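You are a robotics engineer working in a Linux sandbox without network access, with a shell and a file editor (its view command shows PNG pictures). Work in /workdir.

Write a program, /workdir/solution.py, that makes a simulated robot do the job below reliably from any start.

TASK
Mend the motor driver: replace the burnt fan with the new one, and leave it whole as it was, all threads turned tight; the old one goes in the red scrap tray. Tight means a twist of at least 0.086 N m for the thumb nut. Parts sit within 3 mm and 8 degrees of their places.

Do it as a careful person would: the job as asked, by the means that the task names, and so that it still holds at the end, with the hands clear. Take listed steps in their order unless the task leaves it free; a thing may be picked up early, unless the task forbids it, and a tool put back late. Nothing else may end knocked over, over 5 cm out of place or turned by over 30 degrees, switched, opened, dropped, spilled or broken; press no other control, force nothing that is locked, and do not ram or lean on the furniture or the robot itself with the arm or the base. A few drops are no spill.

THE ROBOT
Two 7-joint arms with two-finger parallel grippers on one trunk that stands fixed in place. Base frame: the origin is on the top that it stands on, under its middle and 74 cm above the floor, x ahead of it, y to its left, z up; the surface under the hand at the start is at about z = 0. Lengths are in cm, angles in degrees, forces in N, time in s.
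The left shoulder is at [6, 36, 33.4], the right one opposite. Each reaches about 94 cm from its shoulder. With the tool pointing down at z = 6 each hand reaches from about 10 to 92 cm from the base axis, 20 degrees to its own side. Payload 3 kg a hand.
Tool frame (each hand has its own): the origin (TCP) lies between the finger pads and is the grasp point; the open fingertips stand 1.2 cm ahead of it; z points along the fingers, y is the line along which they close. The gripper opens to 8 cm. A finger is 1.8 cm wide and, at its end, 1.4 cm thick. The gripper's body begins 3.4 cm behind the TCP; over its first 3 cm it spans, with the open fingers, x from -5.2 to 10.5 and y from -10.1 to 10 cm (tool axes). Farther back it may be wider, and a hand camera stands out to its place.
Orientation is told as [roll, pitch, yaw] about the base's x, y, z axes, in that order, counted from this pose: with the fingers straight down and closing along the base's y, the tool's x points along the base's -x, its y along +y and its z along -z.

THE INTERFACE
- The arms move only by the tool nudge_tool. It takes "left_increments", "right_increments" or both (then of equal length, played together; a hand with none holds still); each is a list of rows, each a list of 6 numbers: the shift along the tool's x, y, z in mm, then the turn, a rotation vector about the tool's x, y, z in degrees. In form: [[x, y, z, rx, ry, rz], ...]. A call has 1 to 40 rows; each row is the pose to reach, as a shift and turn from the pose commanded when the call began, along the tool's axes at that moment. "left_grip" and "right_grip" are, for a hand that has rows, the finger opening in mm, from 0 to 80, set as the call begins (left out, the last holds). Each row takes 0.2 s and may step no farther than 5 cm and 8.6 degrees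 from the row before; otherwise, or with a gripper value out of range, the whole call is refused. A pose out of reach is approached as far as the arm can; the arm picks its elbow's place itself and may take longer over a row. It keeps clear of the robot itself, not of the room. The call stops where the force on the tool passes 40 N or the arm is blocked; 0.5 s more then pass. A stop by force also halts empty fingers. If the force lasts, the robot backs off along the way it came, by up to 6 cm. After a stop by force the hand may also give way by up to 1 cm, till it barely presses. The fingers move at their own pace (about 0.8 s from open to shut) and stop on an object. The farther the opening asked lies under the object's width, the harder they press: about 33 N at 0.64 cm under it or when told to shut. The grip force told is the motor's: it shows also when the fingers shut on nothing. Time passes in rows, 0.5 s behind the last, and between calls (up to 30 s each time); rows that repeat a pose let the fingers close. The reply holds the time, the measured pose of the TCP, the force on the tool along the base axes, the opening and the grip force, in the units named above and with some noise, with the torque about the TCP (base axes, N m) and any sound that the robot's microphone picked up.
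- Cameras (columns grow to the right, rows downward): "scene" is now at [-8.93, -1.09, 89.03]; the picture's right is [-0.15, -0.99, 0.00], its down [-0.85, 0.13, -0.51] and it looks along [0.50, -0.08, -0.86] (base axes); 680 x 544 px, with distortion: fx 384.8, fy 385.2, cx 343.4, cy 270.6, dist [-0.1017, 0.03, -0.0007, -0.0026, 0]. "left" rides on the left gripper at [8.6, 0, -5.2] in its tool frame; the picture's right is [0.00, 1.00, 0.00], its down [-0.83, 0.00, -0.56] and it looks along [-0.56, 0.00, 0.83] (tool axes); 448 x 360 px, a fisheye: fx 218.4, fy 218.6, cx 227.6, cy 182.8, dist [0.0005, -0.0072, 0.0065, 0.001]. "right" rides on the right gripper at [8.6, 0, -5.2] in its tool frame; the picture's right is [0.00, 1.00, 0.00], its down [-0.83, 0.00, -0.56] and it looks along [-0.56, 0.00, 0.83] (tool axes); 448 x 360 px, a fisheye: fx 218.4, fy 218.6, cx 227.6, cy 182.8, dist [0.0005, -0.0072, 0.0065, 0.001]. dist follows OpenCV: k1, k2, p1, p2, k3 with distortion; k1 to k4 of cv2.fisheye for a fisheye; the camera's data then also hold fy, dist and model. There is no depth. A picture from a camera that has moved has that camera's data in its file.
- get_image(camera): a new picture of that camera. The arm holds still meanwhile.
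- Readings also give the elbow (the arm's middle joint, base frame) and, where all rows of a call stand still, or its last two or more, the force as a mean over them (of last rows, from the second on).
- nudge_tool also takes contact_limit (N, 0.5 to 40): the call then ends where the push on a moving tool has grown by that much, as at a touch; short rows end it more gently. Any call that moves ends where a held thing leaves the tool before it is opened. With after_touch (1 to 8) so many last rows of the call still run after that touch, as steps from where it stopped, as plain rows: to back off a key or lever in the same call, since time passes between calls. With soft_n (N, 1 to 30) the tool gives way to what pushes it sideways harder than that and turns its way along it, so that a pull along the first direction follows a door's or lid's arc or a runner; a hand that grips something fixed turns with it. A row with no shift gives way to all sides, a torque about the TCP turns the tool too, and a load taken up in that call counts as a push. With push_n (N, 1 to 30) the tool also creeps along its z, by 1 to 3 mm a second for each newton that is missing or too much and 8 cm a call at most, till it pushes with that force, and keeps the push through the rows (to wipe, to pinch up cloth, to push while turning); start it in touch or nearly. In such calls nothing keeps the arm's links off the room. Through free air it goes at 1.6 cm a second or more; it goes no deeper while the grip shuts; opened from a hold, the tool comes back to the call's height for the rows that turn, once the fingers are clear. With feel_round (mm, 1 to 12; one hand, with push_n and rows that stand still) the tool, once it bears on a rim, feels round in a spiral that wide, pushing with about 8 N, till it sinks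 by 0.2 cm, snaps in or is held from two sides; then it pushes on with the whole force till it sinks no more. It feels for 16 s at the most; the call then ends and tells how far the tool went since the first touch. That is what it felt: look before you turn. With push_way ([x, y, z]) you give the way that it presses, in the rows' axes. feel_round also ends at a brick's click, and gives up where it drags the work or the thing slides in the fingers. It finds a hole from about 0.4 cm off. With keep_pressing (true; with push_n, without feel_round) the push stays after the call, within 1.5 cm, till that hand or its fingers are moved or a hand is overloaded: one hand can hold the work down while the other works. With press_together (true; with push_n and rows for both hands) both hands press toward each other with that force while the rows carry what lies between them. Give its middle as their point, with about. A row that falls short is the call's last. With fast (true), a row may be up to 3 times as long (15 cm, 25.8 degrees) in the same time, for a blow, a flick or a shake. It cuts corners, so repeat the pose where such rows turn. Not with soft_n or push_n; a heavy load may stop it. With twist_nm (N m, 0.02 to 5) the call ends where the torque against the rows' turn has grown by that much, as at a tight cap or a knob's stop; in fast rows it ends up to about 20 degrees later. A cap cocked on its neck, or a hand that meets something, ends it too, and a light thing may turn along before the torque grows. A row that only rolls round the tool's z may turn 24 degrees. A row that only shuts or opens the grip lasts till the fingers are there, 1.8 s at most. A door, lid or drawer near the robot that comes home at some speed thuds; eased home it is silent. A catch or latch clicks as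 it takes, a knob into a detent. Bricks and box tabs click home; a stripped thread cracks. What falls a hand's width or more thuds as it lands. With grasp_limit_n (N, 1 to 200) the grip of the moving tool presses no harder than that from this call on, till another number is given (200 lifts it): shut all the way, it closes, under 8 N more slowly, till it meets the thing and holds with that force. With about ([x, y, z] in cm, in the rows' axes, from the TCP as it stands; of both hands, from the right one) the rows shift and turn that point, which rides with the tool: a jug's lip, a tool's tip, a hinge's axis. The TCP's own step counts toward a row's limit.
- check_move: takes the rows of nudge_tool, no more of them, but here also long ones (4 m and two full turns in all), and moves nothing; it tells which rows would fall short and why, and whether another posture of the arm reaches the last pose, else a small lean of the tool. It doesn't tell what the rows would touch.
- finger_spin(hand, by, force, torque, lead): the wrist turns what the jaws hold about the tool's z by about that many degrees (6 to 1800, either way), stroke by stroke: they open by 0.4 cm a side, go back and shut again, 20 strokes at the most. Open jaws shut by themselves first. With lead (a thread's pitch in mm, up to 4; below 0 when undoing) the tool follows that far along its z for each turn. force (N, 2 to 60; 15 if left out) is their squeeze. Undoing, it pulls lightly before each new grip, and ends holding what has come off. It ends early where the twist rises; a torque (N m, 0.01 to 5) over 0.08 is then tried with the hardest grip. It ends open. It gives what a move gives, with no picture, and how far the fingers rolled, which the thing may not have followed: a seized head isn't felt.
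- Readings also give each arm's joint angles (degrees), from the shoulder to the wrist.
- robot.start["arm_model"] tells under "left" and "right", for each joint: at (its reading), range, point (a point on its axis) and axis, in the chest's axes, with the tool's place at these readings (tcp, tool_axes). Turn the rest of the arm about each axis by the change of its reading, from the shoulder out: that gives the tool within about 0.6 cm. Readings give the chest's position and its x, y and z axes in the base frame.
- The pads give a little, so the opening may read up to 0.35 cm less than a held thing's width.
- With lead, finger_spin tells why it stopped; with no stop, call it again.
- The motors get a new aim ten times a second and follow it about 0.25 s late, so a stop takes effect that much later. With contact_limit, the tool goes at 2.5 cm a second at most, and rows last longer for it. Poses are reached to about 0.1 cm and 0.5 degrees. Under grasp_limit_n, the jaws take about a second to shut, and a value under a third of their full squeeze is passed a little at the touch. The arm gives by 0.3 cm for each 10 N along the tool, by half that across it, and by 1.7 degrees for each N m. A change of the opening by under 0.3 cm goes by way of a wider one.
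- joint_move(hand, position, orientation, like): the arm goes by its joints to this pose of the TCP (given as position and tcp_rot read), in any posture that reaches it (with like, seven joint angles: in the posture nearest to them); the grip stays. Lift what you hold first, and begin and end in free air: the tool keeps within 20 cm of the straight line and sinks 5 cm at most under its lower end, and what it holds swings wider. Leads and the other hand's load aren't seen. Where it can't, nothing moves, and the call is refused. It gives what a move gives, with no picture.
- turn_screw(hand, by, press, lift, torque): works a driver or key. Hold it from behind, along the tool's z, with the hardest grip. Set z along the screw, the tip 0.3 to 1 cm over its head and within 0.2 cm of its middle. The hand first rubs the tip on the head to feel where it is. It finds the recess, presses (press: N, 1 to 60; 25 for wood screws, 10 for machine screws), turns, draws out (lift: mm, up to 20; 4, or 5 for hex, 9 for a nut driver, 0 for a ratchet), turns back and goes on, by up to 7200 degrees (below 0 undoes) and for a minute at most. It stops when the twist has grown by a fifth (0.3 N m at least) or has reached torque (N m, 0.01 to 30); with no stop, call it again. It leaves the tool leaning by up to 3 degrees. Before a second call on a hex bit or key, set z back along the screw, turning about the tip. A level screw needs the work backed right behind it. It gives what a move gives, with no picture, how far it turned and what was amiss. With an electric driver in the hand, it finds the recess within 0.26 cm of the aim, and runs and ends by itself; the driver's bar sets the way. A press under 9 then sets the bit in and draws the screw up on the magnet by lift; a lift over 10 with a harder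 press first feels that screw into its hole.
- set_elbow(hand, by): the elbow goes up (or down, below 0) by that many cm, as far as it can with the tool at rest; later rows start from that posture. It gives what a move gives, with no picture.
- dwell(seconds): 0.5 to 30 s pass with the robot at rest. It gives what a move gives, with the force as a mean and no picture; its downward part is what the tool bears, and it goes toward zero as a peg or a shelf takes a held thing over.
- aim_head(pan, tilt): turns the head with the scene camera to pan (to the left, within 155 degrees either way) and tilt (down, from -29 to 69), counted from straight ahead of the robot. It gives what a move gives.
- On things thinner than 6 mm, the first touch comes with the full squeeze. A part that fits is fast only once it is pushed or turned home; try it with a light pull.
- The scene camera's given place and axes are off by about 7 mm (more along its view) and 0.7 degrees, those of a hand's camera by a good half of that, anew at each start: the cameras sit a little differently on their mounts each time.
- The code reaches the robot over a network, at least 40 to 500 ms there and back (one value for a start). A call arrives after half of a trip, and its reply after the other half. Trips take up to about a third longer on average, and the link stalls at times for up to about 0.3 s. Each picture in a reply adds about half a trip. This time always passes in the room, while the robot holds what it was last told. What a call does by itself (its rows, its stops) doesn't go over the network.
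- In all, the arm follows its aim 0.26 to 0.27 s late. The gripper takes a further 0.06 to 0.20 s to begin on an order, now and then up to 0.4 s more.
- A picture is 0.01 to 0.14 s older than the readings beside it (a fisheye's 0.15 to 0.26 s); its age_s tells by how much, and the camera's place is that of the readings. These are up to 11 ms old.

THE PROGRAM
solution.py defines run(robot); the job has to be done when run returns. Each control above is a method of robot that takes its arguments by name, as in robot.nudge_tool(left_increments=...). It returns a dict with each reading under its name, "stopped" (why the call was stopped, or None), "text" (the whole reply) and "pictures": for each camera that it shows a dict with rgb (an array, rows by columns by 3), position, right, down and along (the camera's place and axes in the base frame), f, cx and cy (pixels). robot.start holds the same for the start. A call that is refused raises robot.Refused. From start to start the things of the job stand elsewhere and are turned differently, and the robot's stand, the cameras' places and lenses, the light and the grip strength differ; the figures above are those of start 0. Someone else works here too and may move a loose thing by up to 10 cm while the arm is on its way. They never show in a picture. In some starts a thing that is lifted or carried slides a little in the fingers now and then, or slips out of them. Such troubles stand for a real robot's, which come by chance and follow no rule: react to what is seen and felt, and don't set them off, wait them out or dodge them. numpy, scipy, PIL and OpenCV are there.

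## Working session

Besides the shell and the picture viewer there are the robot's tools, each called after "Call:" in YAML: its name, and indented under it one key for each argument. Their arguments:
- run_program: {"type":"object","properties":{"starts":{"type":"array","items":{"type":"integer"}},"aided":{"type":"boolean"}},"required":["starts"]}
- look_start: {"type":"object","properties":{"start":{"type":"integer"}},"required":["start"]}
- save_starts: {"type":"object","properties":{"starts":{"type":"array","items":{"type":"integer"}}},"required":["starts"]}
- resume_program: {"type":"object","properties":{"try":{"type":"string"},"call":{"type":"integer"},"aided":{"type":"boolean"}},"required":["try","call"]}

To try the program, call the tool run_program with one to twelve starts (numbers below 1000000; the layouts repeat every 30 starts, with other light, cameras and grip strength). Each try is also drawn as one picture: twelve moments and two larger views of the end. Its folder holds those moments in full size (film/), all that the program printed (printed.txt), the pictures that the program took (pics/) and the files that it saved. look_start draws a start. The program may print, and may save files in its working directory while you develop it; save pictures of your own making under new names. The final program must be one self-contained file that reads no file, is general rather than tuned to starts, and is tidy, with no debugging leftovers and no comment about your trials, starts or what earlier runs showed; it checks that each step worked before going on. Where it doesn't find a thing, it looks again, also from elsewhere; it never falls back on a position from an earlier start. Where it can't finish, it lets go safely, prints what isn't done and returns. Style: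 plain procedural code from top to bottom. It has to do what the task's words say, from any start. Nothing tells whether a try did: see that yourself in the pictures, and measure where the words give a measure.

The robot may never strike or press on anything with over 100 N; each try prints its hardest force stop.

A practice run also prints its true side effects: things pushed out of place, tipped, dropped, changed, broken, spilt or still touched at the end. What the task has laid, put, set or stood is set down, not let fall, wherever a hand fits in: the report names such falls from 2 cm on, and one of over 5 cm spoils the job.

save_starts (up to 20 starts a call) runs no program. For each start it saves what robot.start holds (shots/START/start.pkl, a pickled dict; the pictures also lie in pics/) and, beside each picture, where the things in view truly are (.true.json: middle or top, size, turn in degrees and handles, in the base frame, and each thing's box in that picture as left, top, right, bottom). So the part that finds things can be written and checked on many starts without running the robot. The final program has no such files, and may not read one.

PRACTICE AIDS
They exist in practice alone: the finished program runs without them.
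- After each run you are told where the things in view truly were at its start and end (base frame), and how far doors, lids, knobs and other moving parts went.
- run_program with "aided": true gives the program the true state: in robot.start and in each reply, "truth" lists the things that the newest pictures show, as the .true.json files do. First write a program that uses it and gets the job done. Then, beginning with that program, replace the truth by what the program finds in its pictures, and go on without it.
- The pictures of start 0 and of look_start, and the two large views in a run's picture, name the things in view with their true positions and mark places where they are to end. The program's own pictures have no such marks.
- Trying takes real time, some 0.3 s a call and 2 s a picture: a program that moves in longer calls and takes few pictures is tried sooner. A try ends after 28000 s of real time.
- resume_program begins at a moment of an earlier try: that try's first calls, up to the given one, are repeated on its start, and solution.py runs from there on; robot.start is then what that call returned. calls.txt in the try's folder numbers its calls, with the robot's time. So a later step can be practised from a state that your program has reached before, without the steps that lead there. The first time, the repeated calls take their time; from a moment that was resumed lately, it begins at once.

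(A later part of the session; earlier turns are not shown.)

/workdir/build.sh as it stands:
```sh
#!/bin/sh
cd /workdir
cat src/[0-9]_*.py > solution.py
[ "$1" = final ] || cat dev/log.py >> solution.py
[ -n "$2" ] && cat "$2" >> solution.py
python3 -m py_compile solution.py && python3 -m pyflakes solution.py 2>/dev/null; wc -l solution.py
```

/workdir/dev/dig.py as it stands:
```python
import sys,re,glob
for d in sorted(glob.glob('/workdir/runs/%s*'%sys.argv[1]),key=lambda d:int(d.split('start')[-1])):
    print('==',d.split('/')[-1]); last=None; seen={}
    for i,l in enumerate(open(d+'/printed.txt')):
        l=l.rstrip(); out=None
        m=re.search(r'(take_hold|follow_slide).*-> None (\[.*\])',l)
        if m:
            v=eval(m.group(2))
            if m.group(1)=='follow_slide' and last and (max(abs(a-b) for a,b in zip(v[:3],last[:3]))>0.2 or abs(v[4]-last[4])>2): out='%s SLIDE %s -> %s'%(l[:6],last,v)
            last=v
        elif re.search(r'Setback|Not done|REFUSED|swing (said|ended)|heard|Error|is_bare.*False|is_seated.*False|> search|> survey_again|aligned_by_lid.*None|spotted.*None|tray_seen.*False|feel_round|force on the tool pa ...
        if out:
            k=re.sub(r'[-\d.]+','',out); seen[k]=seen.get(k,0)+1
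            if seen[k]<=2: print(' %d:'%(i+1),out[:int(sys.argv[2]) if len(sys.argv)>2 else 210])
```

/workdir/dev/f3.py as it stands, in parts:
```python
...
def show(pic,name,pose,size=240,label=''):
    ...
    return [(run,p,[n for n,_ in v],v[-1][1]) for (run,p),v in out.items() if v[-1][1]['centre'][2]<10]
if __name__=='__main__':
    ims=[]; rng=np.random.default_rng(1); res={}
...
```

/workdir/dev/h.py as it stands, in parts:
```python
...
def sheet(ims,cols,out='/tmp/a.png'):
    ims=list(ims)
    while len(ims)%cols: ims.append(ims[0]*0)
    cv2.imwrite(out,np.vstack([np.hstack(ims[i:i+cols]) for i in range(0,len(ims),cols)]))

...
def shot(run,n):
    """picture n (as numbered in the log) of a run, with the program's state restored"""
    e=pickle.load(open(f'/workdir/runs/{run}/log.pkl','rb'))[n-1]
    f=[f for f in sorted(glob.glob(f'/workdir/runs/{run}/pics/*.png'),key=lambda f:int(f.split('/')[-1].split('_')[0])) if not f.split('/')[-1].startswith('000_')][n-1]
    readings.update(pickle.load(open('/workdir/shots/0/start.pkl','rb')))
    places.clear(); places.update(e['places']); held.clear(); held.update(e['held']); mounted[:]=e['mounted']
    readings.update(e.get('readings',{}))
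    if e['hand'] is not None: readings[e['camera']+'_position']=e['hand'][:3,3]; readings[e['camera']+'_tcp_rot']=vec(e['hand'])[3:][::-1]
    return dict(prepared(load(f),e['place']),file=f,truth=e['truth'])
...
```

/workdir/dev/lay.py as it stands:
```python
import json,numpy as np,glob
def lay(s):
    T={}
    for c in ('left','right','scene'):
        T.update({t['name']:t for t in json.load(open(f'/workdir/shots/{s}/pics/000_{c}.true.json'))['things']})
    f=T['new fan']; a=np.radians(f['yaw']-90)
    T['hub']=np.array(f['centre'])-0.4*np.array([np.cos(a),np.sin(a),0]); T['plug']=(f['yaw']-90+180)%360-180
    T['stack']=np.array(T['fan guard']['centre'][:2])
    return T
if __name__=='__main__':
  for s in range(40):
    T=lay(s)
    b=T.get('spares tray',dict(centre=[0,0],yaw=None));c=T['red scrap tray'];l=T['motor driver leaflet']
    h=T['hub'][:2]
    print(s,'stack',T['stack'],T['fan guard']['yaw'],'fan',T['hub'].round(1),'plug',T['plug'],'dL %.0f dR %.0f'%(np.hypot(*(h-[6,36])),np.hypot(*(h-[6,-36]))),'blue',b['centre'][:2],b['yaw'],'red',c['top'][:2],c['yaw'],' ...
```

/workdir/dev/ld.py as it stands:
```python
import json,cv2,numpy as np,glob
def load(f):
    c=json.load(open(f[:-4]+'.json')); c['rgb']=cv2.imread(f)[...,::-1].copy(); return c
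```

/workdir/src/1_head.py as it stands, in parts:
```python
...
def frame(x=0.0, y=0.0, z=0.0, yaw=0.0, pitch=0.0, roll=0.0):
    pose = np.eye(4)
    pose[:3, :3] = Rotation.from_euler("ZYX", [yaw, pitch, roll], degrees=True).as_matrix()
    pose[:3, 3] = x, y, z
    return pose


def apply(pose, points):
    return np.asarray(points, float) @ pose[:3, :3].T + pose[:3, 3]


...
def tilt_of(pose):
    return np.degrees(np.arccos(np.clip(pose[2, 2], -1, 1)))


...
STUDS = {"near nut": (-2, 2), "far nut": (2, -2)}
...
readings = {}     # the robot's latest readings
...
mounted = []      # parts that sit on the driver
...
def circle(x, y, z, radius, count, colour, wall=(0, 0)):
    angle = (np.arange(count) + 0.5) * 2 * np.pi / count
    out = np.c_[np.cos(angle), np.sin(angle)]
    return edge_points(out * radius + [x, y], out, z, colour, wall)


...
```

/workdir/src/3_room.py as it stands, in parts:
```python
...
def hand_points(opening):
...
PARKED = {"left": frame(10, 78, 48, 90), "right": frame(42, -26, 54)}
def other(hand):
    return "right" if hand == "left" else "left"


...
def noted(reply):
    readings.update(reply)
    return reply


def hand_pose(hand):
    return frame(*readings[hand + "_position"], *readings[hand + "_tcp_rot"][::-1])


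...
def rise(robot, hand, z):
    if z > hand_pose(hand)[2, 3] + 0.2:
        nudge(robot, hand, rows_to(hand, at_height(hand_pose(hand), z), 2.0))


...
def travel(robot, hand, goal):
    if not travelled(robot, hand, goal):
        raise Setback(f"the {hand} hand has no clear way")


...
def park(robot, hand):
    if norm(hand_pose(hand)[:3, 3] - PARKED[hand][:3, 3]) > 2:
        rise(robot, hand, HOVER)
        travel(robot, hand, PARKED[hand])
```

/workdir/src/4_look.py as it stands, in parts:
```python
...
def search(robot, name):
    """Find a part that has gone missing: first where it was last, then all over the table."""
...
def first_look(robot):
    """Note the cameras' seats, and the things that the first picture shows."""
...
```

```bash
cd /workdir && python3 dev/dig.py 025 190
```

```text
== 025_start0
 150:  534 REFUSED left [10.04,-10.0,13.0,0.24,0.1,0.0] [ 85. 7. 0. 145. 0. 28. 85.]
 152:  538 REFUSED left [10.04,-10.0,13.0,0.24,0.1,0.0] [ 85. 7. 0. 145. 0. 28. 85.]
 169:    552 SLIDE [-0.03, 0.0, -1.4, 0.0, -0.1, 0.0] -> [0.0, 0.01, -2.04, 0.0, -0.1, 0.0]
 205:  598 glide left [26.07,-28.94,5.17,6.7,-0.4,0.4] touch=15 -> True at [26.05,-28.92,2.26,6.7,-0.4,0.4] j3 1 gap 6.04 F[0.5, -0.6, -0.7] T-0.03 left hand out of reach, approached as far as the
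 206:  598 glide left [26.05,-28.92,13.0,6.7,-0.4,0.4] touch=15 -> True at [26.05,-28.92,2.24,6.7,-0.4,0.4] j3 1 gap 6.04 F[0.2, 0.4, 1.2] T-0.03 left hand out of reach, approached as far as the a
 299: Setback: the new fan doesn't go down on the studs.
 303:    759 SLIDE [0.06, 0.01, -1.71, -180.0, 0.0, -0.0] -> [0.1, 0.01, -1.98, -180.0, 0.0, -0.0]
== 025_start3
 52:    277 SLIDE [-0.0, 0.0, -1.45, 0.0, 0.0, 0.0] -> [-0.24, 0.02, -2.28, -0.0, 3.03, -0.4]
 179:    639 SLIDE [0.02, 0.0, -1.75, 0.0, -0.0, 0.0] -> [-0.04, 0.01, -2.36, 0.0, -0.0, -0.0]
== 025_start4
 94:    470 SLIDE [-0.0, 0.0, -1.45, 0.0, 0.0, 0.0] -> [-0.2, -0.01, -1.0, -0.0, -10.72, -0.05]
 99:    488 SLIDE [-0.2, -0.01, -1.0, -0.0, -10.72, -0.05] -> [-0.12, 0.0, -1.31, -0.0, 0.89, -0.13]
 103:  495 glide left [21.99,-9.88,4.43,89.6,-0.7,-0.1] touch=15 -> True at [22.03,-9.83,3.67,89.5,-0.7,-0.1] j3 -50 gap 3.05 F[0.8, 0.3, -0.1] T0.0 left hand out of reach, approached as far as th
 104:  496 glide left [22.03,-9.83,13.0,89.5,-0.7,-0.1] touch=15 -> True at [22.05,-9.83,3.66,89.5,-0.7,-0.1] j3 -50 gap 3.05 F[0.2, -0.9, 0.0] T0.01 left hand out of reach, approached as far as t
== 025_start8
 153:  518 REFUSED left [12.06,-9.99,3.35,0.02,0.2,0.0] [ 83. 23. 0. 142. 1. 14. 82.]
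 155:  521 REFUSED left [12.06,-9.99,3.35,0.02,0.2,0.0] [ 83. 23. 0. 142. 1. 14. 82.]
 170: Setback: the left hand has no clear way.
 194: Setback: the left hand has no clear way.
 343: Not done: take off the filter, take off the burnt fan, put on the new fan, put on the filter, put on the guard, put on the far nut, put on the near nut, leave the driver
== 025_start11
 239: Setback: the new fan has slipped out of the fingers.
 243:  660 > search new fan
 249:  660 REFUSED right [8.96,22.06,14.0,90.0,0.0,0.0] [ 87. 21. 0. 121. 0. 38. -3.]
 251:  679 REFUSED right [8.96,22.06,14.0,90.0,0.0,0.0] [ 87. 21. 0. 121. 0. 38. -3.]
== 025_start12
 52:    263 SLIDE [0.0, 0.0, -1.45, 0.0, 0.0, 0.0] -> [-0.26, 0.01, -0.99, 0.0, -19.45, 0.72]
 57:    276 SLIDE [-0.26, 0.01, -0.99, 0.0, -19.45, 0.72] -> [-0.27, 0.03, -1.41, 0.0, 0.82, 0.51]
 275: Setback: the filter has been moved.
 279:  732 > search filter
 293:  772 REFUSED left [8.1,-5.96,14.0,180.0,0.0,0.0] [ 87. -0. 0. 153. 0. 27. -93.]
 295:  772 REFUSED left [8.1,-5.96,19.0,180.0,0.0,0.0] [ 87. -8. 0. 152. -0. 36. -93.]
== 025_start14
== 025_start15
 95:    473 SLIDE [0.0, 0.0, -1.45, 0.0, 0.0, 0.0] -> [-0.05, 0.01, -0.9, 0.0, -23.8, -0.51]
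 100:    485 SLIDE [-0.05, 0.01, -0.9, 0.0, -23.8, -0.51] -> [-0.04, 0.0, -1.43, -0.0, 0.61, -0.46]
== 025_start16
== 025_start17
 345:  864 press 3 5 feel_round=3 -> 9.20 at [34.23,-0.59,10.64,0.0,0.2,0.0] j3 -3 gap 1.88 F[2.1, 0.6, 0.3] T0.02 the left tool went since the first touch: [0.06, 0.04, 0.0] / stopped in row 3 (l
== 025_start18
 177:  599 REFUSED left [21.43,-29.06,13.0,-21.21,0.1,0.0] [77. 35. 0. 99. 0. 46. 55.]
 179:  599 REFUSED left [21.43,-29.06,15.0,-21.21,0.1,0.0] [77. 33. 0. 99. 0. 48. 55.]
 199:  625 REFUSED left [21.77,-29.45,5.24,69.19,0.1,-0.0] [ 54. 48. 25. 96. -27. 43. -198.]
 201:  628 REFUSED left [21.77,-29.45,5.24,69.19,0.1,-0.0] [ 54. 48. 25. 96. -27. 43. -198.]
 216: Setback: the left hand has no clear way.
 240: Setback: the left hand has no clear way.
 384:  755 glide left [21.76,-29.47,0.0,69.4,0.0,-0.1] touch=3 -> True at [21.8,-29.44,10.74,69.4,0.0,-0.1] j3 27 gap 4.93 F[-0.3, 0.6, -0.4] T-0.01 left hand out of reach, approached as far as th
 385:  756 set_grip left 6.00 -> None at [21.8,-29.44,10.76,69.4,0.0,-0.1] j3 27 gap 6.04 F[-0.8, 0.4, 0.4] T0.01 heard: thud
 389: Not done: take off the burnt fan, put on the new fan, put on the filter, put on the guard, put on the far nut, put on the near nut, leave the driver
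== 025_start19
 92: Setback: the far nut has slipped out of the fingers.
 98:  493 is_seated pic far nut -> False
 99:  493 > search far nut
 146:  613 > search far nut
 190:  769 swing ended the far nut has slipped out of the fingers at [48.65,22.82,13.36,28.4,20.0,-0.1] j3 -2 gap 2.59 F[-0.6, 0.2, 0.0] T0.01 goal [50.0,22.53,13.0,90.02,47.19,0.0]
 193: Setback: the far nut has slipped out of the fingers.
 303:  1037 tray_seen pic spares tray -> False [36.04,34.78,-0.0,4.53,-0.0,0.0]
 314:  1065 REFUSED right [53.41,28.0,13.0,-179.98,45.1,0.0] [ 58. 52. 0. 77. -62. 43. -77.]
 316:  1070 REFUSED right [53.41,28.0,13.0,-179.98,45.1,0.0] [ 58. 52. 0. 77. -62. 43. -77.]
 333:  1091 swing ended the far nut has slipped out of the fingers at [17.61,6.45,19.0,135.2,45.0,0.3] j3 4 gap 2.58 F[-0.2, -0.1, -0.2] T0.01 goal [17.58,6.42,19.0,135.02,45.1,0.0]
 451:  1384 REFUSED left [12.76,4.0,13.0,0.02,47.1,0.0] [ 60. 2. 0. 153. 46. 62. 24.]
 453:  1384 REFUSED left [12.76,4.0,15.0,0.02,47.1,0.0] [ 60. -1. 0. 154. 45. 64. 26.]
 469:  1401 REFUSED left [16.0,-11.24,13.0,90.02,47.1,0.0] [105. 10. -25. 143. 152. 22. 23.]
 608:   1674 SLIDE [0.81, -0.0, -1.71, 0.0, -65.03, -0.0] -> [1.2, -0.0, -1.66, -0.0, -72.21, -0.11]
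 627: Setback: the left hand has no clear way.
 653:   1700 SLIDE [1.25, -0.01, -1.7, -0.0, -72.21, -0.11] -> [0.72, -0.02, -1.95, 0.0, -45.09, -0.75]
 661: Not done: take off the far nut, take off the guard, take off the filter, take off the burnt fan, put on the new fan, put on the filter, put on the guard, put on the far nut, put on the near 
```

```bash
cd /workdir && cat > dev/show.sh <<'EOF'
#!/bin/sh
# show.sh RUN from to [width]
sed -n "$2,$3p" /workdir/runs/$1/printed.txt | sed -E 's/ +/ /g' | cut -c1-${4:-230}
EOF
chmod +x dev/show.sh; dev/show.sh 025_start8 143 176; echo ......; dev/show.sh 025_start0 198 214 400; echo ......; dev/show.sh 025_start4 92 108 400
```

```text
 509 glide left [27.12,6.36,8.4,0.02,0.0,-0.0] 0.30 4 -> True at [27.13,6.34,8.41,-0.3,0.2,0.3] j3 3 gap 6.19 F[-0.8, -0.4, 0.5] T0.0 
 510 set_grip left 0 -> None at [27.14,6.35,8.41,-0.3,0.2,0.3] j3 3 gap 4.93 F[0.1, 0.5, 0.8] T0.0 
 510 take_hold left filter [27.12,6.36,7.0,0.02,0.0,-0.0] [0.0,0.0,1.4,0.0,0.0,0.0] -> None [-0.02,0.0,-1.41,0.0,-0.2,0.0]
 514 glide left [27.14,6.35,12.51,-0.3,0.2,0.3] 0.30 12 -> True at [27.1,6.38,12.5,-0.3,0.2,0.3] j3 3 gap 4.93 F[0.3, 0.1, -0.3] T-0.02 
 514 > put_down 
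 514 resting_place filter () -> [12.0,-10.0,0.0,0.02,0.0,0.0] 
 518 travelled left [12.02,-10.0,13.0,0.02,0.2,-0.0] -> True at [12.07,-10.01,12.97,-0.2,0.3,-0.0] j3 1 gap 4.93 F[0.7, 0.7, -0.9] T-0.01 
 518 picture 21 left dust filter (12.1, -10.0, 12.0) y-90.0 t0
 518 follow_slide pic -> None [-0.05,-0.01,-1.35,0.0,-0.2,-0.0]
 518 is_bare pic [12.0,-10.0,0.0,0.02,0.0,0.0] -> True 
 518 REFUSED left [12.06,-9.99,3.35,0.02,0.2,0.0] [ 83. 23. 0. 142. 1. 14. 82.]
 518 route [[12, -10, 15, 0], [12, -10, 3, 0]] cpu 0.5 
 521 REFUSED left [12.06,-9.99,3.35,0.02,0.2,0.0] [ 83. 23. 0. 142. 1. 14. 82.]
 521 route [[12, -10, 19, 0], [12, -10, 3, 0]] cpu 0.5 
 522 REFUSED left [12.06,-9.99,3.35,0.02,0.2,0.0] [ 83. 23. 0. 142. 1. 14. 82.]
 522 route [[12, -10, 19, 0], [12, -10, 3, 0]] cpu 0.6 
 524 REFUSED left [12.06,-9.99,3.35,0.02,0.2,0.0] [ 83. 23. 0. 142. 1. 14. 82.]
 524 route [[12, -10, 19, 0], [12, -10, 3, 0]] cpu 0.4 
 525 REFUSED left [12.06,-9.99,3.35,0.02,0.2,0.0] [ 83. 23. 0. 142. 1. 14. 82.]
 525 route [[12, -10, 19, 0], [12, -10, 3, 0]] cpu 0.6 
 527 REFUSED left [12.06,-9.99,3.35,0.02,0.2,0.0] [ 83. 23. 0. 142. 1. 14. 82.]
 527 route [[12, -10, 19, 0], [12, -10, 3, 0]] cpu 0.4 
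 528 REFUSED left [12.06,-9.99,3.35,0.02,0.2,0.0] [ 83. 23. 0. 142. 1. 14. 82.]
 528 route [[12, -10, 19, 0], [12, -10, 3, 0]] cpu 0.5 
 529 REFUSED left [12.06,-9.99,3.35,0.02,0.2,0.0] [ 83. 23. 0. 142. 1. 14. 82.]
 529 travelled left [12.06,-9.99,3.35,0.02,0.2,0.0] -> False at [12.03,-9.98,18.98,-0.2,0.3,-0.0] j3 2 gap 4.93 F[0.3, -0.1, 0.0] T-0.02 
 529 ! put_down the left hand has no clear way
Setback: the left hand has no clear way.
 529 > put_down 
 529 resting_place filter () -> [12.0,-10.0,0.01,0.02,0.0,0.0] 
 531 travelled left [12.06,-9.99,13.0,0.02,0.2,0.0] -> True at [12.06,-10.02,12.93,-0.2,0.3,-0.0] j3 2 gap 4.93 F[-0.7, -0.1, -0.3] T0.01 
 532 picture 22 left dust filter (12.0, -10.0, 12.0) y-90.0 t0
 532 follow_slide pic -> None [-0.05,-0.01,-1.35,0.0,-0.2,-0.0]
 532 is_bare pic [12.0,-10.0,0.01,0.02,0.0,0.0] -> True 
......
 590 tray_seen pic scrap tray -> True [26.09,-28.93,-0.0,6.36,-0.0,-0.0]
 591 travelled left [26.11,-28.94,5.32,6.36,-0.3,-0.0] -> True at [26.1,-28.93,5.37,6.2,-0.2,-0.1] j3 1 gap 4.93 F[-0.9, 1.2, -0.6] T-0.02 
 592 picture 26 left burnt fan (25.7, -29.0, 4.6) y-84.0 t0
 592 follow_slide pic -> None [-0.02,0.0,-1.73,-0.0,0.3,0.0]
 594 glide left [26.1,-28.94,2.63,6.36,-0.3,-0.0] touch=4 -> True at [26.18,-28.93,2.6,6.2,-0.2,-0.1] j3 1 gap 4.93 F[-0.3, -0.6, 0.6] T0.0 
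 596 glide left [26.1,-28.94,1.53,6.36,-0.3,-0.0] 0.08 2.50 -> False at [26.07,-28.94,2.18,6.7,-0.4,0.4] j3 1 gap 4.93 F[-0.8, 0.7, -0.6] T0.01 stopped in row 6 (left hand): the force on the tool changed by as much as was asked; the commanded pose now lies on the row's line, as far along as the tool got
 597 set_grip left 6.00 -> None at [26.07,-28.94,2.17,6.7,-0.4,0.4] j3 1 gap 6.04 F[-0.9, -0.1, -0.1] T-0.02 
 598 glide left [26.07,-28.94,5.17,6.7,-0.4,0.4] touch=15 -> True at [26.05,-28.92,2.26,6.7,-0.4,0.4] j3 1 gap 6.04 F[0.5, -0.6, -0.7] T-0.03 left hand out of reach, approached as far as the arm can: row 1 (row 1: the arm would meet the robot's body; short by 0.4 cm and 0.0 degrees)
 598 glide left [26.05,-28.92,13.0,6.7,-0.4,0.4] touch=15 -> True at [26.05,-28.92,2.24,6.7,-0.4,0.4] j3 1 gap 6.04 F[0.2, 0.4, 1.2] T-0.03 left hand out of reach, approached as far as the arm can: row 1 (row 1: the arm would meet the robot's body; short by 0.5 cm and 0.0 degrees)
 600 picture 27 left burnt fan (25.6, -29.0, 1.4) y-84.0 t0
 600 likeliest pic burnt fan 0.15 -> ([26.06,-28.92,0.4,6.32,-0.0,0.0] 0.62) 
 600 spotted pic burnt fan 0.15 -> [26.06,-28.92,0.4,6.32,-0.0,0.0] 
 600 > slip_over_studs new fan
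 600 > pick_up new fan
 600 is_on_studs new fan -> False 
 600 best_grip new fan () -> (right [0.0,0.0,1.7,0.0,0.0,0.0] 6.20) 
 600 > calibrate right
......
 468 travelled left [22.0,-10.0,13.0,89.69,0.0,0.0] -> True at [22.02,-10.0,12.96,89.9,-0.1,0.0] j3 4 gap 1.93 F[-1.0, -0.4, -0.1] T-0.01 
 470 picture 13 left dust filter (22.2, 1.3, 7.5) y-90.0 t0; fan guard (22.2, 1.3, 8.4) y-90.0 t0; thumb nut (22.0, -10.0, 12.3) y179.0 t0; burnt fan (21.8, 1.3, 6.0) y-90.0 t0
 470 follow_slide pic -> None [-0.2,-0.01,-1.0,-0.0,-10.72,-0.05]
 470 is_bare pic [22.0,-10.0,0.0,89.69,0.0,0.0] -> True 
 470 route [[24, 16, 34, 90], [22, -10, 3, 90]] cpu 5.5 
 487 travelled left [21.99,-9.61,2.95,89.7,10.72,0.05] -> True at [21.99,-9.61,2.96,89.5,10.4,0.1] j3 -26 gap 1.93 F[0.3, -0.3, -0.3] T0.02 
 488 picture 14 left thumb nut (22.0, -9.7, 2.2) y178.0 t10
 488 follow_slide pic -> None [-0.12,0.0,-1.31,-0.0,0.89,-0.13]
 490 glide left [22.01,-9.9,1.81,89.69,-0.89,0.13] touch=4 -> True at [21.89,-9.87,1.83,90.1,-0.7,0.0] j3 -46 gap 1.93 F[-0.2, 0.1, 0.2] T0.01 
 492 glide left [22.01,-9.9,0.71,89.69,-0.89,0.13] 0.08 2.50 -> False at [21.99,-9.87,1.43,90.1,-0.7,-0.1] j3 -45 gap 1.93 F[-0.6, 0.0, -0.2] T-0.03 stopped in row 7 (left hand): the force on the tool changed by as much as was asked; the commanded pose now lies on the row's line, as far along as the tool got
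 493 set_grip left 3.00 -> None at [21.99,-9.88,1.43,89.6,-0.7,-0.1] j3 -45 gap 3.05 F[-0.4, 0.7, 0.6] T0.01 
 495 glide left [21.99,-9.88,4.43,89.6,-0.7,-0.1] touch=15 -> True at [22.03,-9.83,3.67,89.5,-0.7,-0.1] j3 -50 gap 3.05 F[0.8, 0.3, -0.1] T0.0 left hand out of reach, approached as far as the arm can: row 6 (row 6: the arm would meet the robot's body; short by 0.4 cm and 0.0 degrees)
 496 glide left [22.03,-9.83,13.0,89.5,-0.7,-0.1] touch=15 -> True at [22.05,-9.83,3.66,89.5,-0.7,-0.1] j3 -50 gap 3.05 F[0.2, -0.9, 0.0] T0.01 left hand out of reach, approached as far as the arm can: row 1 (row 1: the arm would meet the robot's body; short by 0.5 cm and 0.0 degrees)
 497 picture 15 left thumb nut (22.0, -9.8, 0.7) y179.0 t0
 497 likeliest pic far nut 0.15 -> ([22.0,-9.8,-0.0,-0.0,0.0,-0.0] 0.92) 
 497 spotted pic far nut 0.15 -> [22.0,-9.8,-0.0,90.0,0.0,0.0] 
 497 route [[24, 0, 34, 0], [27, 4, 13, 0]] cpu 0.9 
```

```bash
cd /workdir && dev/show.sh 025_start18 172 220 200; grep -n -i refus runs/025_start8/calls.txt | head -5 | cut -c1-500;  sed -n 1,3p runs/025_start8/calls.txt | cut -c1-300
```

```text
 594 set_grip left 0 -> None at [27.09,-3.66,6.67,-0.4,0.1,0.1] j3 2 gap 4.93 F[-0.2, 0.1, 0.2] T-0.03 
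 594 take_hold left burnt fan [27.05,-3.64,5.0,-0.37,0.0,-0.0] [0.0,0.0,1.7,0.0,0.0,0.0] -> None [-0.04,0.0,-1.67,0.0,-0.1,0.0]
 599 glide left [27.09,-3.66,12.77,-0.4,0.1,0.1] 0.30 12 -> True at [27.03,-3.57,12.83,-0.4,0.1,0.1] j3 2 gap 4.93 F[-0.9, -0.7, 0.0] T0.03 
 599 > put_down 
 599 resting_place burnt fan () -> [21.39,-29.05,0.4,-21.21,0.0,0.0] 
 599 REFUSED left [21.43,-29.06,13.0,-21.21,0.1,0.0] [77. 35. 0. 99. 0. 46. 55.]
 599 route [[21, -29, 15, -21], [21, -29, 13, -21]] cpu 0.5 
 599 REFUSED left [21.43,-29.06,15.0,-21.21,0.1,0.0] [77. 33. 0. 99. 0. 48. 55.]
 599 route [[34, -16, 16, 0], [21, -29, 13, -21]] cpu 0.5 
 603 REFUSED left [21.43,-29.06,13.0,-21.21,0.1,0.0] [77. 35. 0. 99. 0. 46. 55.]
 603 route [[21, -29, 15, -21], [21, -29, 13, -21]] cpu 0.5 
 603 REFUSED left [21.43,-29.06,15.0,-21.21,0.1,0.0] [77. 33. 0. 99. 0. 48. 55.]
 603 route [[34, -16, 16, 0], [21, -29, 13, -21]] cpu 0.4 
 605 REFUSED left [21.43,-29.06,13.0,-21.21,0.1,0.0] [77. 35. 0. 99. 0. 46. 55.]
 605 route [[34, -16, 16, 0], [21, -29, 13, -21]] cpu 0.5 
 607 REFUSED left [21.43,-29.06,13.0,-21.21,0.1,0.0] [77. 35. 0. 99. 0. 46. 55.]
 607 route [[34, -16, 16, 0], [21, -29, 13, -21]] cpu 0.5 
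 608 REFUSED left [21.43,-29.06,13.0,-21.21,0.1,0.0] [77. 35. 0. 99. 0. 46. 55.]
 608 route [[34, -16, 16, 0], [21, -29, 13, -21]] cpu 0.5 
 610 REFUSED left [21.43,-29.06,13.0,-21.21,0.1,0.0] [77. 35. 0. 99. 0. 46. 55.]
 610 travelled left [21.43,-29.06,13.0,-21.21,0.1,0.0] -> False at [33.98,-16.04,15.97,-0.4,0.1,0.1] j3 3 gap 4.93 F[-0.9, -0.2, -0.1] T-0.01 
 610 resting_place burnt fan (([21.39,-29.05,0.4,-21.21,0.0,0.0] 2.50 20)) -> [21.39,-29.05,0.4,68.79,-0.0,0.0] 
 610 route [[24, -16, 16, 69], [21, -29, 13, 69]] cpu 4.6 
 624 travelled left [21.4,-29.01,13.0,68.79,0.1,0.0] -> True at [21.38,-29.03,12.99,68.9,-0.0,-0.1] j3 27 gap 4.93 F[-0.2, 0.1, 0.0] T0.0 
 625 picture 25 left burnt fan (21.3, -29.4, 12.3) y-21.0 t0
 625 follow_slide pic -> None [-0.03,-0.0,-1.64,0.0,-0.1,0.0]
 625 tray_seen pic scrap tray -> True [21.76,-29.49,0.0,9.19,-0.0,0.0]
 625 REFUSED left [21.77,-29.45,5.24,69.19,0.1,-0.0] [ 54. 48. 25. 96. -27. 43. -198.]
 625 route [[22, -29, 15, 69], [22, -29, 5, 69]] cpu 0.6 
 628 REFUSED left [21.77,-29.45,5.24,69.19,0.1,-0.0] [ 54. 48. 25. 96. -27. 43. -198.]
 628 route [[22, -29, 15, 69], [22, -29, 5, 69]] cpu 0.8 
 630 REFUSED left [21.77,-29.45,5.24,69.19,0.1,-0.0] [ 54. 48. 25. 96. -27. 43. -198.]
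 630 route [[22, -29, 15, 69], [22, -29, 5, 69]] cpu 0.9 
 632 REFUSED left [21.77,-29.45,5.24,69.19,0.1,-0.0] [ 54. 48. 25. 96. -27. 43. -198.]
 632 route [[22, -29, 15, 69], [22, -29, 5, 69]] cpu 0.9 
 634 REFUSED left [21.77,-29.45,5.24,69.19,0.1,-0.0] [ 54. 48. 25. 96. -27. 43. -198.]
 634 route [[22, -29, 15, 69], [22, -29, 5, 69]] cpu 0.9 
 636 REFUSED left [21.77,-29.45,5.24,69.19,0.1,-0.0] [ 54. 48. 25. 96. -27. 43. -198.]
 636 route [[22, -29, 15, 69], [22, -29, 5, 69]] cpu 0.8 
 638 REFUSED left [21.77,-29.45,5.24,69.19,0.1,-0.0] [ 54. 48. 25. 96. -27. 43. -198.]
 638 route [[22, -29, 15, 69], [22, -29, 5, 69]] cpu 0.5 
 640 REFUSED left [21.77,-29.45,5.24,69.19,0.1,-0.0] [ 54. 48. 25. 96. -27. 43. -198.]
 640 travelled left [21.77,-29.45,5.24,69.19,0.1,-0.0] -> False at [21.76,-29.46,14.98,68.9,-0.0,-0.1] j3 28 gap 4.93 F[-0.5, -1.2, -0.6] T0.02 
 640 ! put_down the left hand has no clear way
Setback: the left hand has no clear way.
 640 > put_down 
 640 resting_place burnt fan () -> [21.76,-29.49,0.4,69.19,-0.0,0.0] 
 641 travelled left [21.77,-29.45,13.0,69.19,0.1,-0.0] -> True at [21.72,-29.44,13.01,68.9,0.1,-0.1] j3 27 gap 4.93 F[0.0, -0.4, 0.3] T-0.03 
 642 picture 26 left burnt fan (21.6, -29.8, 12.3) y-21.0 t0
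1 12.8 s nudge_tool
2 13.9 s nudge_tool
3 15.8 s joint_move
```

View /workdir/runs/025_start18/film.png

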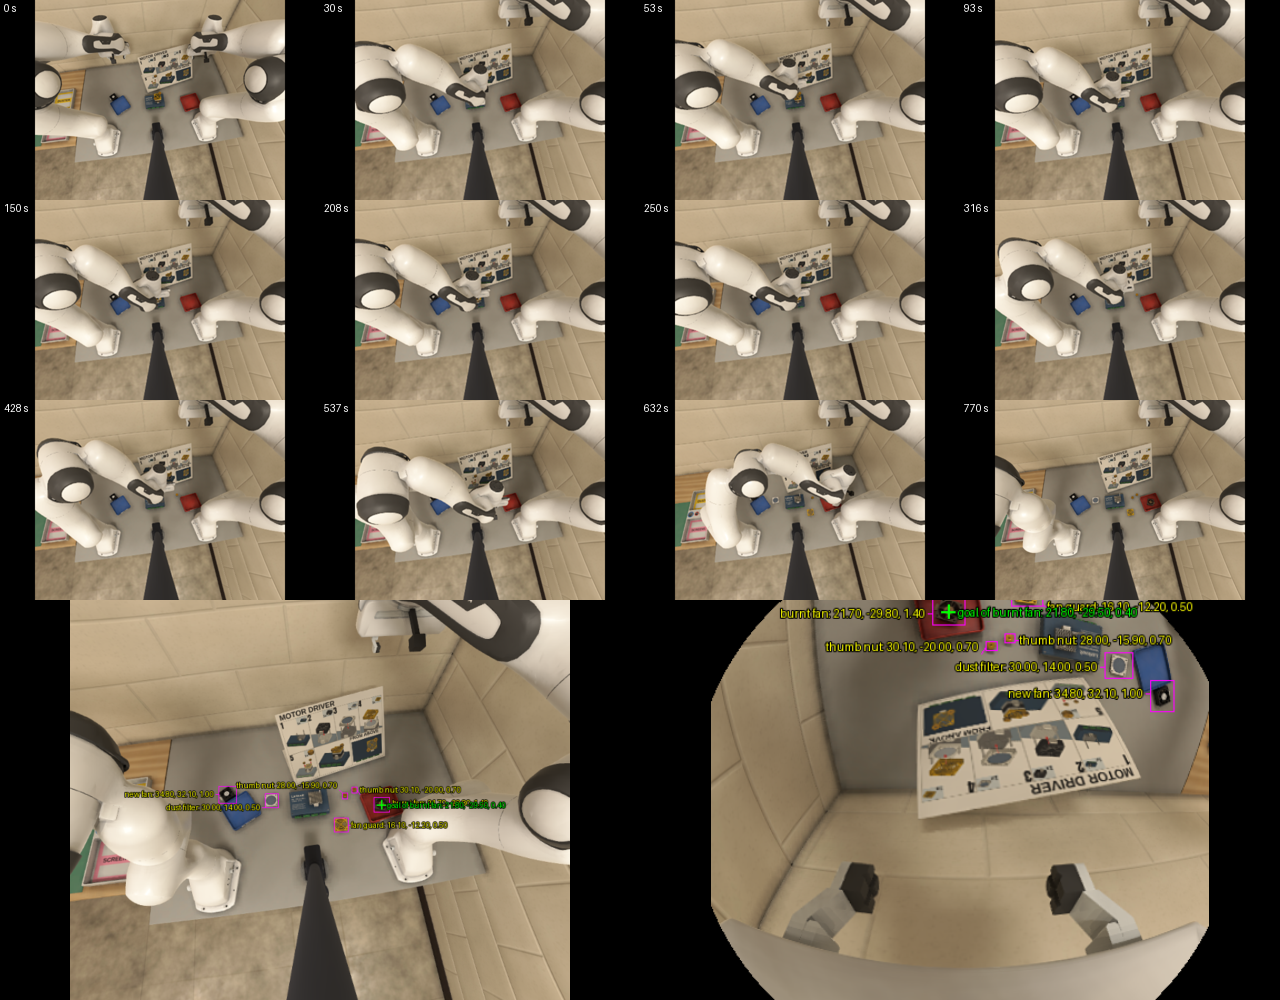

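```bash
cd /workdir && grep -h REFUSED runs/0*/printed.txt | sed -E 's/^ *[0-9]+ +//; s/ +/ /g' | sort -u | wc -l; grep -h -o "would meet[^;]*" runs/0*/printed.txt | sort | uniq -c; grep -l -r "check_move" dev/*.py; python3 - <<'EOF'
import pickle,numpy as np
for s in (0,1,8,18,19):
    r=pickle.load(open(f'/workdir/shots/{s}/start.pkl','rb'))
    print(s,r['chest position'],r['arm_model']['left']['point'][:2],r['arm_model']['right']['point'][0], np.round(r['pictures']['scene']['position'],1))
print(r['arm_model']['left'])
EOF
```

```text
72
     14 would meet the other arm
     24 would meet the robot's body
dev/exp015.py
0 [0.02, 0.0, 33.39] [[6.0, 36.0, 0.0], [6.0, 36.0, 0.0]] [6.0, -36.0, 0.0] [-8.9 -1.1 89. ]
1 [-0.01, 0.01, 33.39] [[6.0, 36.0, 0.0], [6.0, 36.0, 0.0]] [6.0, -36.0, 0.0] [-9.7 -0.  88.3]
8 [0.0, -0.0, 33.41] [[6.0, 36.0, 0.0], [6.0, 36.0, 0.0]] [6.0, -36.0, 0.0] [-10.4   1.7  88. ]
18 [0.01, 0.01, 33.41] [[6.0, 36.0, 0.0], [6.0, 36.0, 0.0]] [6.0, -36.0, 0.0] [-9.9 -0.9 88.2]
19 [0.02, 0.02, 33.4] [[6.0, 36.0, 0.0], [6.0, 36.0, 0.0]] [6.0, -36.0, 0.0] [-9.6 -0.5 88.4]
{'at': [6.23, -23.29, 3.52, 144.51, 1.62, 58.74, 8.62], 'range': [[-164.0, 164.0], [-99.0, 99.0], [-164.0, 164.0], [6.0, 174.0], [-164.0, 164.0], [-33.0, 179.0], [-209.0, 119.0]], 'point': [[6.0, 36.0, 0.0], [6.0, 36.0, 0.0], [-6.42, 37.36, 29.03], [1.05, 36.03, 32.28], [37.7, 30.24, 19.41], [37.7, 30.24, 19.41], [46.4, 28.92, 8.71]], 'axis': [[0.0, 0.0, -1.0], [0.1086, 0.9941, 0.0], [0.393, -0.0429, -0.9185], [0.1644, 0.9861, 0.0243], [-0.8452, 0.1282, 0.5189], [0.1499, 0.9887, 0.0], [0.0, 0.0, 1.0]], 'slides': [False, False, False, False, False, False, False], 'tcp': [46.4, 28.92, -1.29], 'tool_axes': [[-1.0, 0.0001, 0.0], [0.0001, 1.0, 0.0], [0.0, 0.0, -1.0]]}
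```

```bash
cd /workdir && cat > dev/x_probe.py <<'EOF'

def _run(robot):
    import pickle
    noted(robot.start); mounted[:] = ["burnt fan", "filter", "guard", *STUDS]
    first_look(robot)
    for hand in PARKED: rise(robot, hand, 38)
    out = []
    pan = int(abs(robot.start['left_position'][0]) * 100) % 1000
    rng = np.random.default_rng(pan)
    for hand in ('left', 'right'):
        s = 1 if hand == 'left' else -1
        park(robot, other(hand)); travel(robot, hand, frame(28, 8 * s, 30, 0))
        here = hand_pose(hand)
        for n in range(110 if hand == 'left' else 50):
            target = np.array([(0, 0), (0, 0), (6, -36 * s), (6, -36 * s), (6, 36 * s)][n % 5], float)
            a = np.radians(rng.uniform(-75, 75) if target[1] == 0 else -np.sign(target[1]) * rng.uniform(-10, 95))
            d = np.array([np.cos(a), np.sin(a)]); r0 = 42 if target[1] == 36 * s else 32 if target[1] else 27
            if target[1] == -36 * s: a = s * np.radians(rng.uniform(10, 95)); d = np.array([np.cos(a), np.sin(a)])
            yaw = rng.uniform(-180, 90) * s; z = rng.choice([1.5, 2, 5, 13, 13, 20]); pitch = rng.choice([0, 0, 0, 0, 20, 45, -25])
            begin = target + 32 * np.array([1, 0]) if False else target + r0 * d
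            mid = np.array([max(begin[0], 30), begin[1] * 0.7])
            poses = [frame(*mid, 25, yaw / 2), frame(*mid, 20, yaw, pitch), frame(*begin, z, yaw, pitch)]
            poses += [frame(*(target + r * d), z, yaw, pitch) for r in r0 - 0.6 * np.arange(1, 38)]
            rows = []
            for p in poses:
                c = inv(here) @ p
                rows.append(np.r_[10 * c[:3, 3] * [-1, 1, -1], Rotation.from_matrix(c[:3, :3]).as_rotvec(degrees=True) * [-1, 1, -1]].tolist())
            try: text = robot.check_move(**{hand + '_increments': rows})['text']
            except robot.Refused as e: text = 'REFUSED ' + str(e)
            out.append(dict(hand=hand, poses=poses, text=text, target=target, other=readings[other(hand) + '_joint angles']))
            if n < 4: print(text[:700])
    pickle.dump(out, open('probe.pkl', 'wb'))
EOF
./build.sh dev dev/x_probe.py
```

```text
1694 solution.py
```

Call:
run_program:
  starts: [0,8,18,19]
  aided: true

```text
start 0: the program ran to its end; ended at 39 s after 166 calls; force stops 0; side effects: none; picture: runs/026_start0/film.png
truly, at the start (base frame, cm): new fan middle [21.9, 11.7, 1.0], turned 51.0 degrees; dust filter middle [27.1, -3.7, 7.4], turned -90.0 degrees; fan guard middle [27.1, -3.7, 8.3], turned -90.0 degrees; thumb nut middle [25.1, -1.7, 9.5], turned -90.0 degrees; thumb nut middle [29.1, -5.7, 9.5], turned -90.0 degrees; burnt fan middle [26.7, -3.7, 6.0], turned -90.0 degrees; red scrap tray top [26.2, -28.9, 0.4], turned -84.0 degrees; motor driver leaflet middle [47.8, -6.3, 13.3], turned -92.0 degrees; motor driver middle [26.0, -1.2, 4.8], turned -90.0 degrees; new fan rotor middle [21.6, 12.0, 1.0], turned to -0.0 degrees (shut 0.0, open 360.0); spares tray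 middle [25.6, 25.4, 0.7], turned -65.0 degrees; scrap tray middle [26.2, -28.9, 1.5], turned -84.0 degrees
truly, at the end (base frame, cm): new fan middle [21.9, 11.7, 1.0], turned 51.0 degrees; dust filter middle [27.1, -3.7, 7.4], turned -90.0 degrees; fan guard middle [27.1, -3.7, 8.3], turned -90.0 degrees; thumb nut middle [25.1, -1.7, 9.5], turned -90.0 degrees; thumb nut middle [29.1, -5.7, 9.5], turned -90.0 degrees; burnt fan middle [26.7, -3.7, 6.0], turned -90.0 degrees; red scrap tray top [26.2, -28.9, 0.4], turned -84.0 degrees; motor driver middle [26.0, -1.2, 4.8], turned -90.0 degrees; motor driver leaflet middle [47.8, -6.3, 13.3], turned -92.0 degrees; new fan rotor middle [21.6, 12.0, 1.0], turned to -0.0 degrees (shut 0.0, open 360.0); scrap tray middle [26.2, -28.9, 1.5], turned -84.0 degrees; spares tray middle [25.6, 25.4, 0.7], turned -65.0 degrees
truly, parts that move: new fan rotor turns from 0 (shut) to 360 (open) degrees: -0 at the start, -0 to -0 on the way, -0 at the end

start 8: the program ran to its end; ended at 43 s after 166 calls; force stops 0; side effects: none; picture: runs/026_start8/film.png
truly, at the start (base frame, cm): new fan middle [12.1, 23.3, 1.0], turned -167.0 degrees; dust filter middle [27.1, 6.3, 7.4], turned -90.0 degrees; fan guard middle [27.1, 6.3, 8.3], turned -90.0 degrees; thumb nut middle [25.1, 8.3, 9.5], turned -90.0 degrees; thumb nut middle [29.1, 4.3, 9.5], turned -90.0 degrees; burnt fan middle [26.7, 6.3, 6.0], turned -90.0 degrees; red scrap tray top [23.9, -13.4, 0.4], turned -107.0 degrees; motor driver leaflet middle [48.7, -3.8, 13.3], turned -92.0 degrees; spares tray middle [29.7, 35.1, 0.7], turned -79.0 degrees; scrap tray middle [23.9, -13.4, 1.5], turned -107.0 degrees
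truly, at the end (base frame, cm): new fan middle [12.1, 23.3, 1.0], turned -167.0 degrees; dust filter middle [27.1, 6.3, 7.4], turned -90.0 degrees; fan guard middle [27.1, 6.3, 8.3], turned -90.0 degrees; thumb nut middle [25.1, 8.3, 9.5], turned -90.0 degrees; thumb nut middle [29.1, 4.3, 9.5], turned -90.0 degrees; burnt fan middle [26.7, 6.3, 6.0], turned -90.0 degrees; red scrap tray top [23.9, -13.4, 0.4], turned -107.0 degrees; motor driver leaflet middle [48.7, -3.8, 13.3], turned -92.0 degrees; scrap tray middle [23.9, -13.4, 1.5], turned -107.0 degrees; motor driver middle [26.0, 8.8, 4.8], turned -90.0 degrees
truly, parts that move: new fan rotor turns from 0 (shut) to 360 (open) degrees: -0 at the start, -0 to -0 on the way, -0 at the end

start 18: the program ran to its end; ended at 71 s after 166 calls; force stops 0; side effects: none; picture: runs/026_start18/film.png
truly, at the start (base frame, cm): new fan middle [34.8, 32.1, 1.0], turned -148.0 degrees; dust filter middle [27.1, -3.7, 7.4], turned -90.0 degrees; fan guard middle [27.1, -3.7, 8.3], turned -90.0 degrees; thumb nut middle [25.1, -1.7, 9.5], turned -90.0 degrees; thumb nut middle [29.1, -5.7, 9.5], turned -90.0 degrees; burnt fan middle [26.7, -3.7, 6.0], turned -90.0 degrees; red scrap tray top [21.8, -29.5, 0.4], turned -81.0 degrees; motor driver leaflet middle [49.4, -14.7, 13.3], turned -77.0 degrees; new fan rotor middle [35.0, 31.7, 1.0], turned to -0.0 degrees (shut 0.0, open 360.0); scrap tray middle [21.8, -29.5, 1.5], turned -81.0 degrees; spares tray middle [27.4, 26.3, 0.7], turned -61.0 degrees; motor driver middle [26.0, -1.2, 4.8], turned -90.0 degrees
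truly, at the end (base frame, cm): new fan middle [34.8, 32.1, 1.0], turned -148.0 degrees; dust filter middle [27.1, -3.7, 7.4], turned -90.0 degrees; fan guard middle [27.1, -3.7, 8.3], turned -90.0 degrees; thumb nut middle [25.1, -1.7, 9.5], turned -90.0 degrees; thumb nut middle [29.1, -5.7, 9.5], turned -90.0 degrees; burnt fan middle [26.7, -3.7, 6.0], turned -90.0 degrees; red scrap tray top [21.8, -29.5, 0.4], turned -81.0 degrees; motor driver middle [26.0, -1.2, 4.8], turned -90.0 degrees; motor driver leaflet middle [49.4, -14.7, 13.3], turned -77.0 degrees; scrap tray middle [21.8, -29.5, 1.5], turned -81.0 degrees
truly, parts that move: new fan rotor turns from 0 (shut) to 360 (open) degrees: -0 at the start, -0 to -0 on the way, -0 at the end

start 19: the program ran to its end; ended at 89 s after 166 calls; force stops 0; side effects: none; picture: runs/026_start19/film.png
truly, at the start (base frame, cm): new fan middle [33.2, 23.1, 1.0], turned 160.0 degrees; dust filter middle [32.1, 6.3, 7.4], turned -90.0 degrees; fan guard middle [32.1, 6.3, 8.3], turned -90.0 degrees; thumb nut middle [30.1, 8.3, 9.5], turned -90.0 degrees; thumb nut middle [34.1, 4.3, 9.5], turned -90.0 degrees; burnt fan middle [31.7, 6.3, 6.0], turned -90.0 degrees; red scrap tray top [30.0, -19.8, 0.4], turned -103.0 degrees; motor driver leaflet middle [52.0, -6.0, 13.3], turned -89.0 degrees; spares tray middle [36.0, 34.9, 0.7], turned -86.0 degrees; new fan rotor middle [33.1, 22.7, 1.0], turned to 0.0 degrees (shut 0.0, open 360.0); scrap tray middle [30.0, -19.8, 1.5], turned -103.0 degrees; motor driver middle [31.0, 8.8, 4.8], turned -90.0 degrees
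truly, at the end (base frame, cm): new fan middle [33.2, 23.1, 1.0], turned 160.0 degrees; dust filter middle [32.1, 6.3, 7.4], turned -90.0 degrees; fan guard middle [32.1, 6.3, 8.3], turned -90.0 degrees; thumb nut middle [30.1, 8.3, 9.5], turned -90.0 degrees; thumb nut middle [34.1, 4.3, 9.5], turned -90.0 degrees; burnt fan middle [31.7, 6.3, 6.0], turned -90.0 degrees; red scrap tray top [30.0, -19.8, 0.4], turned -103.0 degrees; scrap tray middle [30.0, -19.8, 1.5], turned -103.0 degrees; motor driver leaflet middle [52.0, -6.0, 13.3], turned -89.0 degrees; motor driver middle [31.0, 8.8, 4.8], turned -90.0 degrees; new fan rotor middle [33.1, 22.7, 1.0], turned to 0.0 degrees (shut 0.0, open 360.0)
truly, parts that move: new fan rotor turns from 0 (shut) to 360 (open) degrees: 0 at the start, 0 to 0 on the way, 0 at the end
```

```bash
cd /workdir && cat > dev/p1.py <<'EOF'
from h import *
import re,collections
D=[]
for s in (0,8,18,19): D+= [dict(e,start=s) for e in pickle.load(open(f'/workdir/runs/026_start{s}/probe.pkl','rb'))]
for e in D[:4]: print(e['text'][:900],'\n')
c=collections.Counter(re.sub(r'[-\d.]+','#',m) for e in D for m in set(re.findall(r'\(row [^)]*\)',e['text'])))
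print(c.most_common(12))
EOF
cd dev && python3 p1.py
```

```text
left hand would fall short: row 21, 22, 23, 24, 25, 26, 27, 28, 29, 30, 31, 32, 33, 34, 35, 36, 37, 38, 39, 40 (row 21: the arm would meet the robot's body; short by 0.6 cm and 0.0 degrees; no clear posture reaches the last pose from here) 

left hand would fall short: row 26, 27, 28, 29, 30, 31, 32, 33, 34, 35, 36, 37, 38, 39, 40 (row 26: the arm would meet the robot's body; short by 0.5 cm and 0.0 degrees; no clear posture reaches the last pose from here) 

left hand would fall short: row 10, 11, 12, 13, 14, 15, 16, 17, 18, 19, 20, 21, 22, 23, 24, 25, 26, 27, 28, 29, 30, 31, 32, 33, 34, 35, 36, 37, 38, 39, 40 (row 10: the arm would meet the other arm; short by 0.8 cm and 0.0 degrees; no clear posture reaches the last pose from here) 

left hand would fall short: row 28, 29, 30, 31, 32, 33, 34, 35, 36, 37, 38, 39, 40 (row 28: the arm would meet the other arm; short by 0.7 cm and 0.0 degrees; no clear posture reaches the last pose from here) 

[("(row #: the arm would meet the robot's body; short by # cm and # degrees; no clear posture reaches the last pose from here)", 268), ('(row #: the arm would meet the other arm; short by # cm and # degrees; no clear posture reaches the last pose from here)', 109), ("(row #: the arm would meet the robot's body; short by # cm and # degrees; no clear posture reaches the last pose from here; it does with the tool turned by [#, #, #] degrees about the base axes)", 89), ('(row #: joint # at its end (# is at the shoulder)', 44), ('(row #: joint #, # at its end (# is at the shoulder)', 34), ("(row #: the arm would meet the robot's body; short by # cm and # degrees; another posture of the arm reaches the last pose)", 22), ('(row #: the arm would meet the other arm; short by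 # cm and # degrees; no clear posture reaches the last pose from here; it does with the tool turned by [#, #, #] degrees about the base axes)', 14), ('(row #: the arm is stretched; short by # cm and # degrees; no clear posture reaches the last pose from here)', 4), ('(row #: the arm would meet the other arm; short by # cm and # degrees; another posture of the arm reaches the last pose)', 1)]
```

```bash
cd /workdir && cat > dev/p1.py <<'EOF'
from h import *
import re,collections
D=[]
for s in (0,8,18,19): D+= [dict(e,start=s) for e in pickle.load(open(f'/workdir/runs/026_start{s}/probe.pkl','rb'))]
readings.update(pickle.load(open('/workdir/shots/0/start.pkl','rb')))
B=[]
for e in D:
    m=re.search(r'\(row (\d+): ([^;]*);',e['text'])
    if not m or int(m.group(1))<6 or 'meet' not in m.group(2): continue
    k=int(m.group(1))-1; p=e['poses'][k].copy(); p[:3,3]=(p[:3,3]+e['poses'][k-1][:3,3])/2
    B.append(dict(e,pose=p,why=m.group(2)[19:],alt='another posture' in e['text']))
print(len(B))
pickle.dump(B,open('/tmp/B.pkl','wb'))
if __name__=='__main__':
  ims=[]
  for grp in ('mast','other','own'):
    im=np.full((420,420,3),255,np.uint8); sc=7; px=lambda x,y:(int(210+x*sc),int(210-y*sc))
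    for x in range(-30,31,5): cv2.line(im,px(x,-30),px(x,30),(230,230,230)); cv2.line(im,px(-30,x),px(30,x),(230,230,230))
    for q in hand_points(5): cv2.circle(im,px(*q[:2]),1,(120,120,120),-1)
    for b in B:
        s=1 if b['hand']=='left' else -1; g='mast' if b['target'][1]==0 else 'own' if b['target'][1]==36*s else 'other'
        if g!=grp or tilt_of(b['pose'])>1: continue
        z=b['pose'][2,3]; t=np.r_[b['target'],0]+([-0.176*(z+7),0,0] if g=='mast' else [0,0,0])
        q=apply(inv(b['pose']),t); col=(0,0,255) if z<3 else (0,160,0) if z<6 else (255,0,0) if z<14 else (0,0,0)
        cv2.circle(im,px(*q[:2]),3,col,-1 if 'body' in b['why'] else 1)
    cv2.putText(im,grp,(5,15),0,0.5,(0,0,0)); ims.append(im)
  sheet(ims,3)
EOF
cd dev && python3 p1.py
```

```text
385
```

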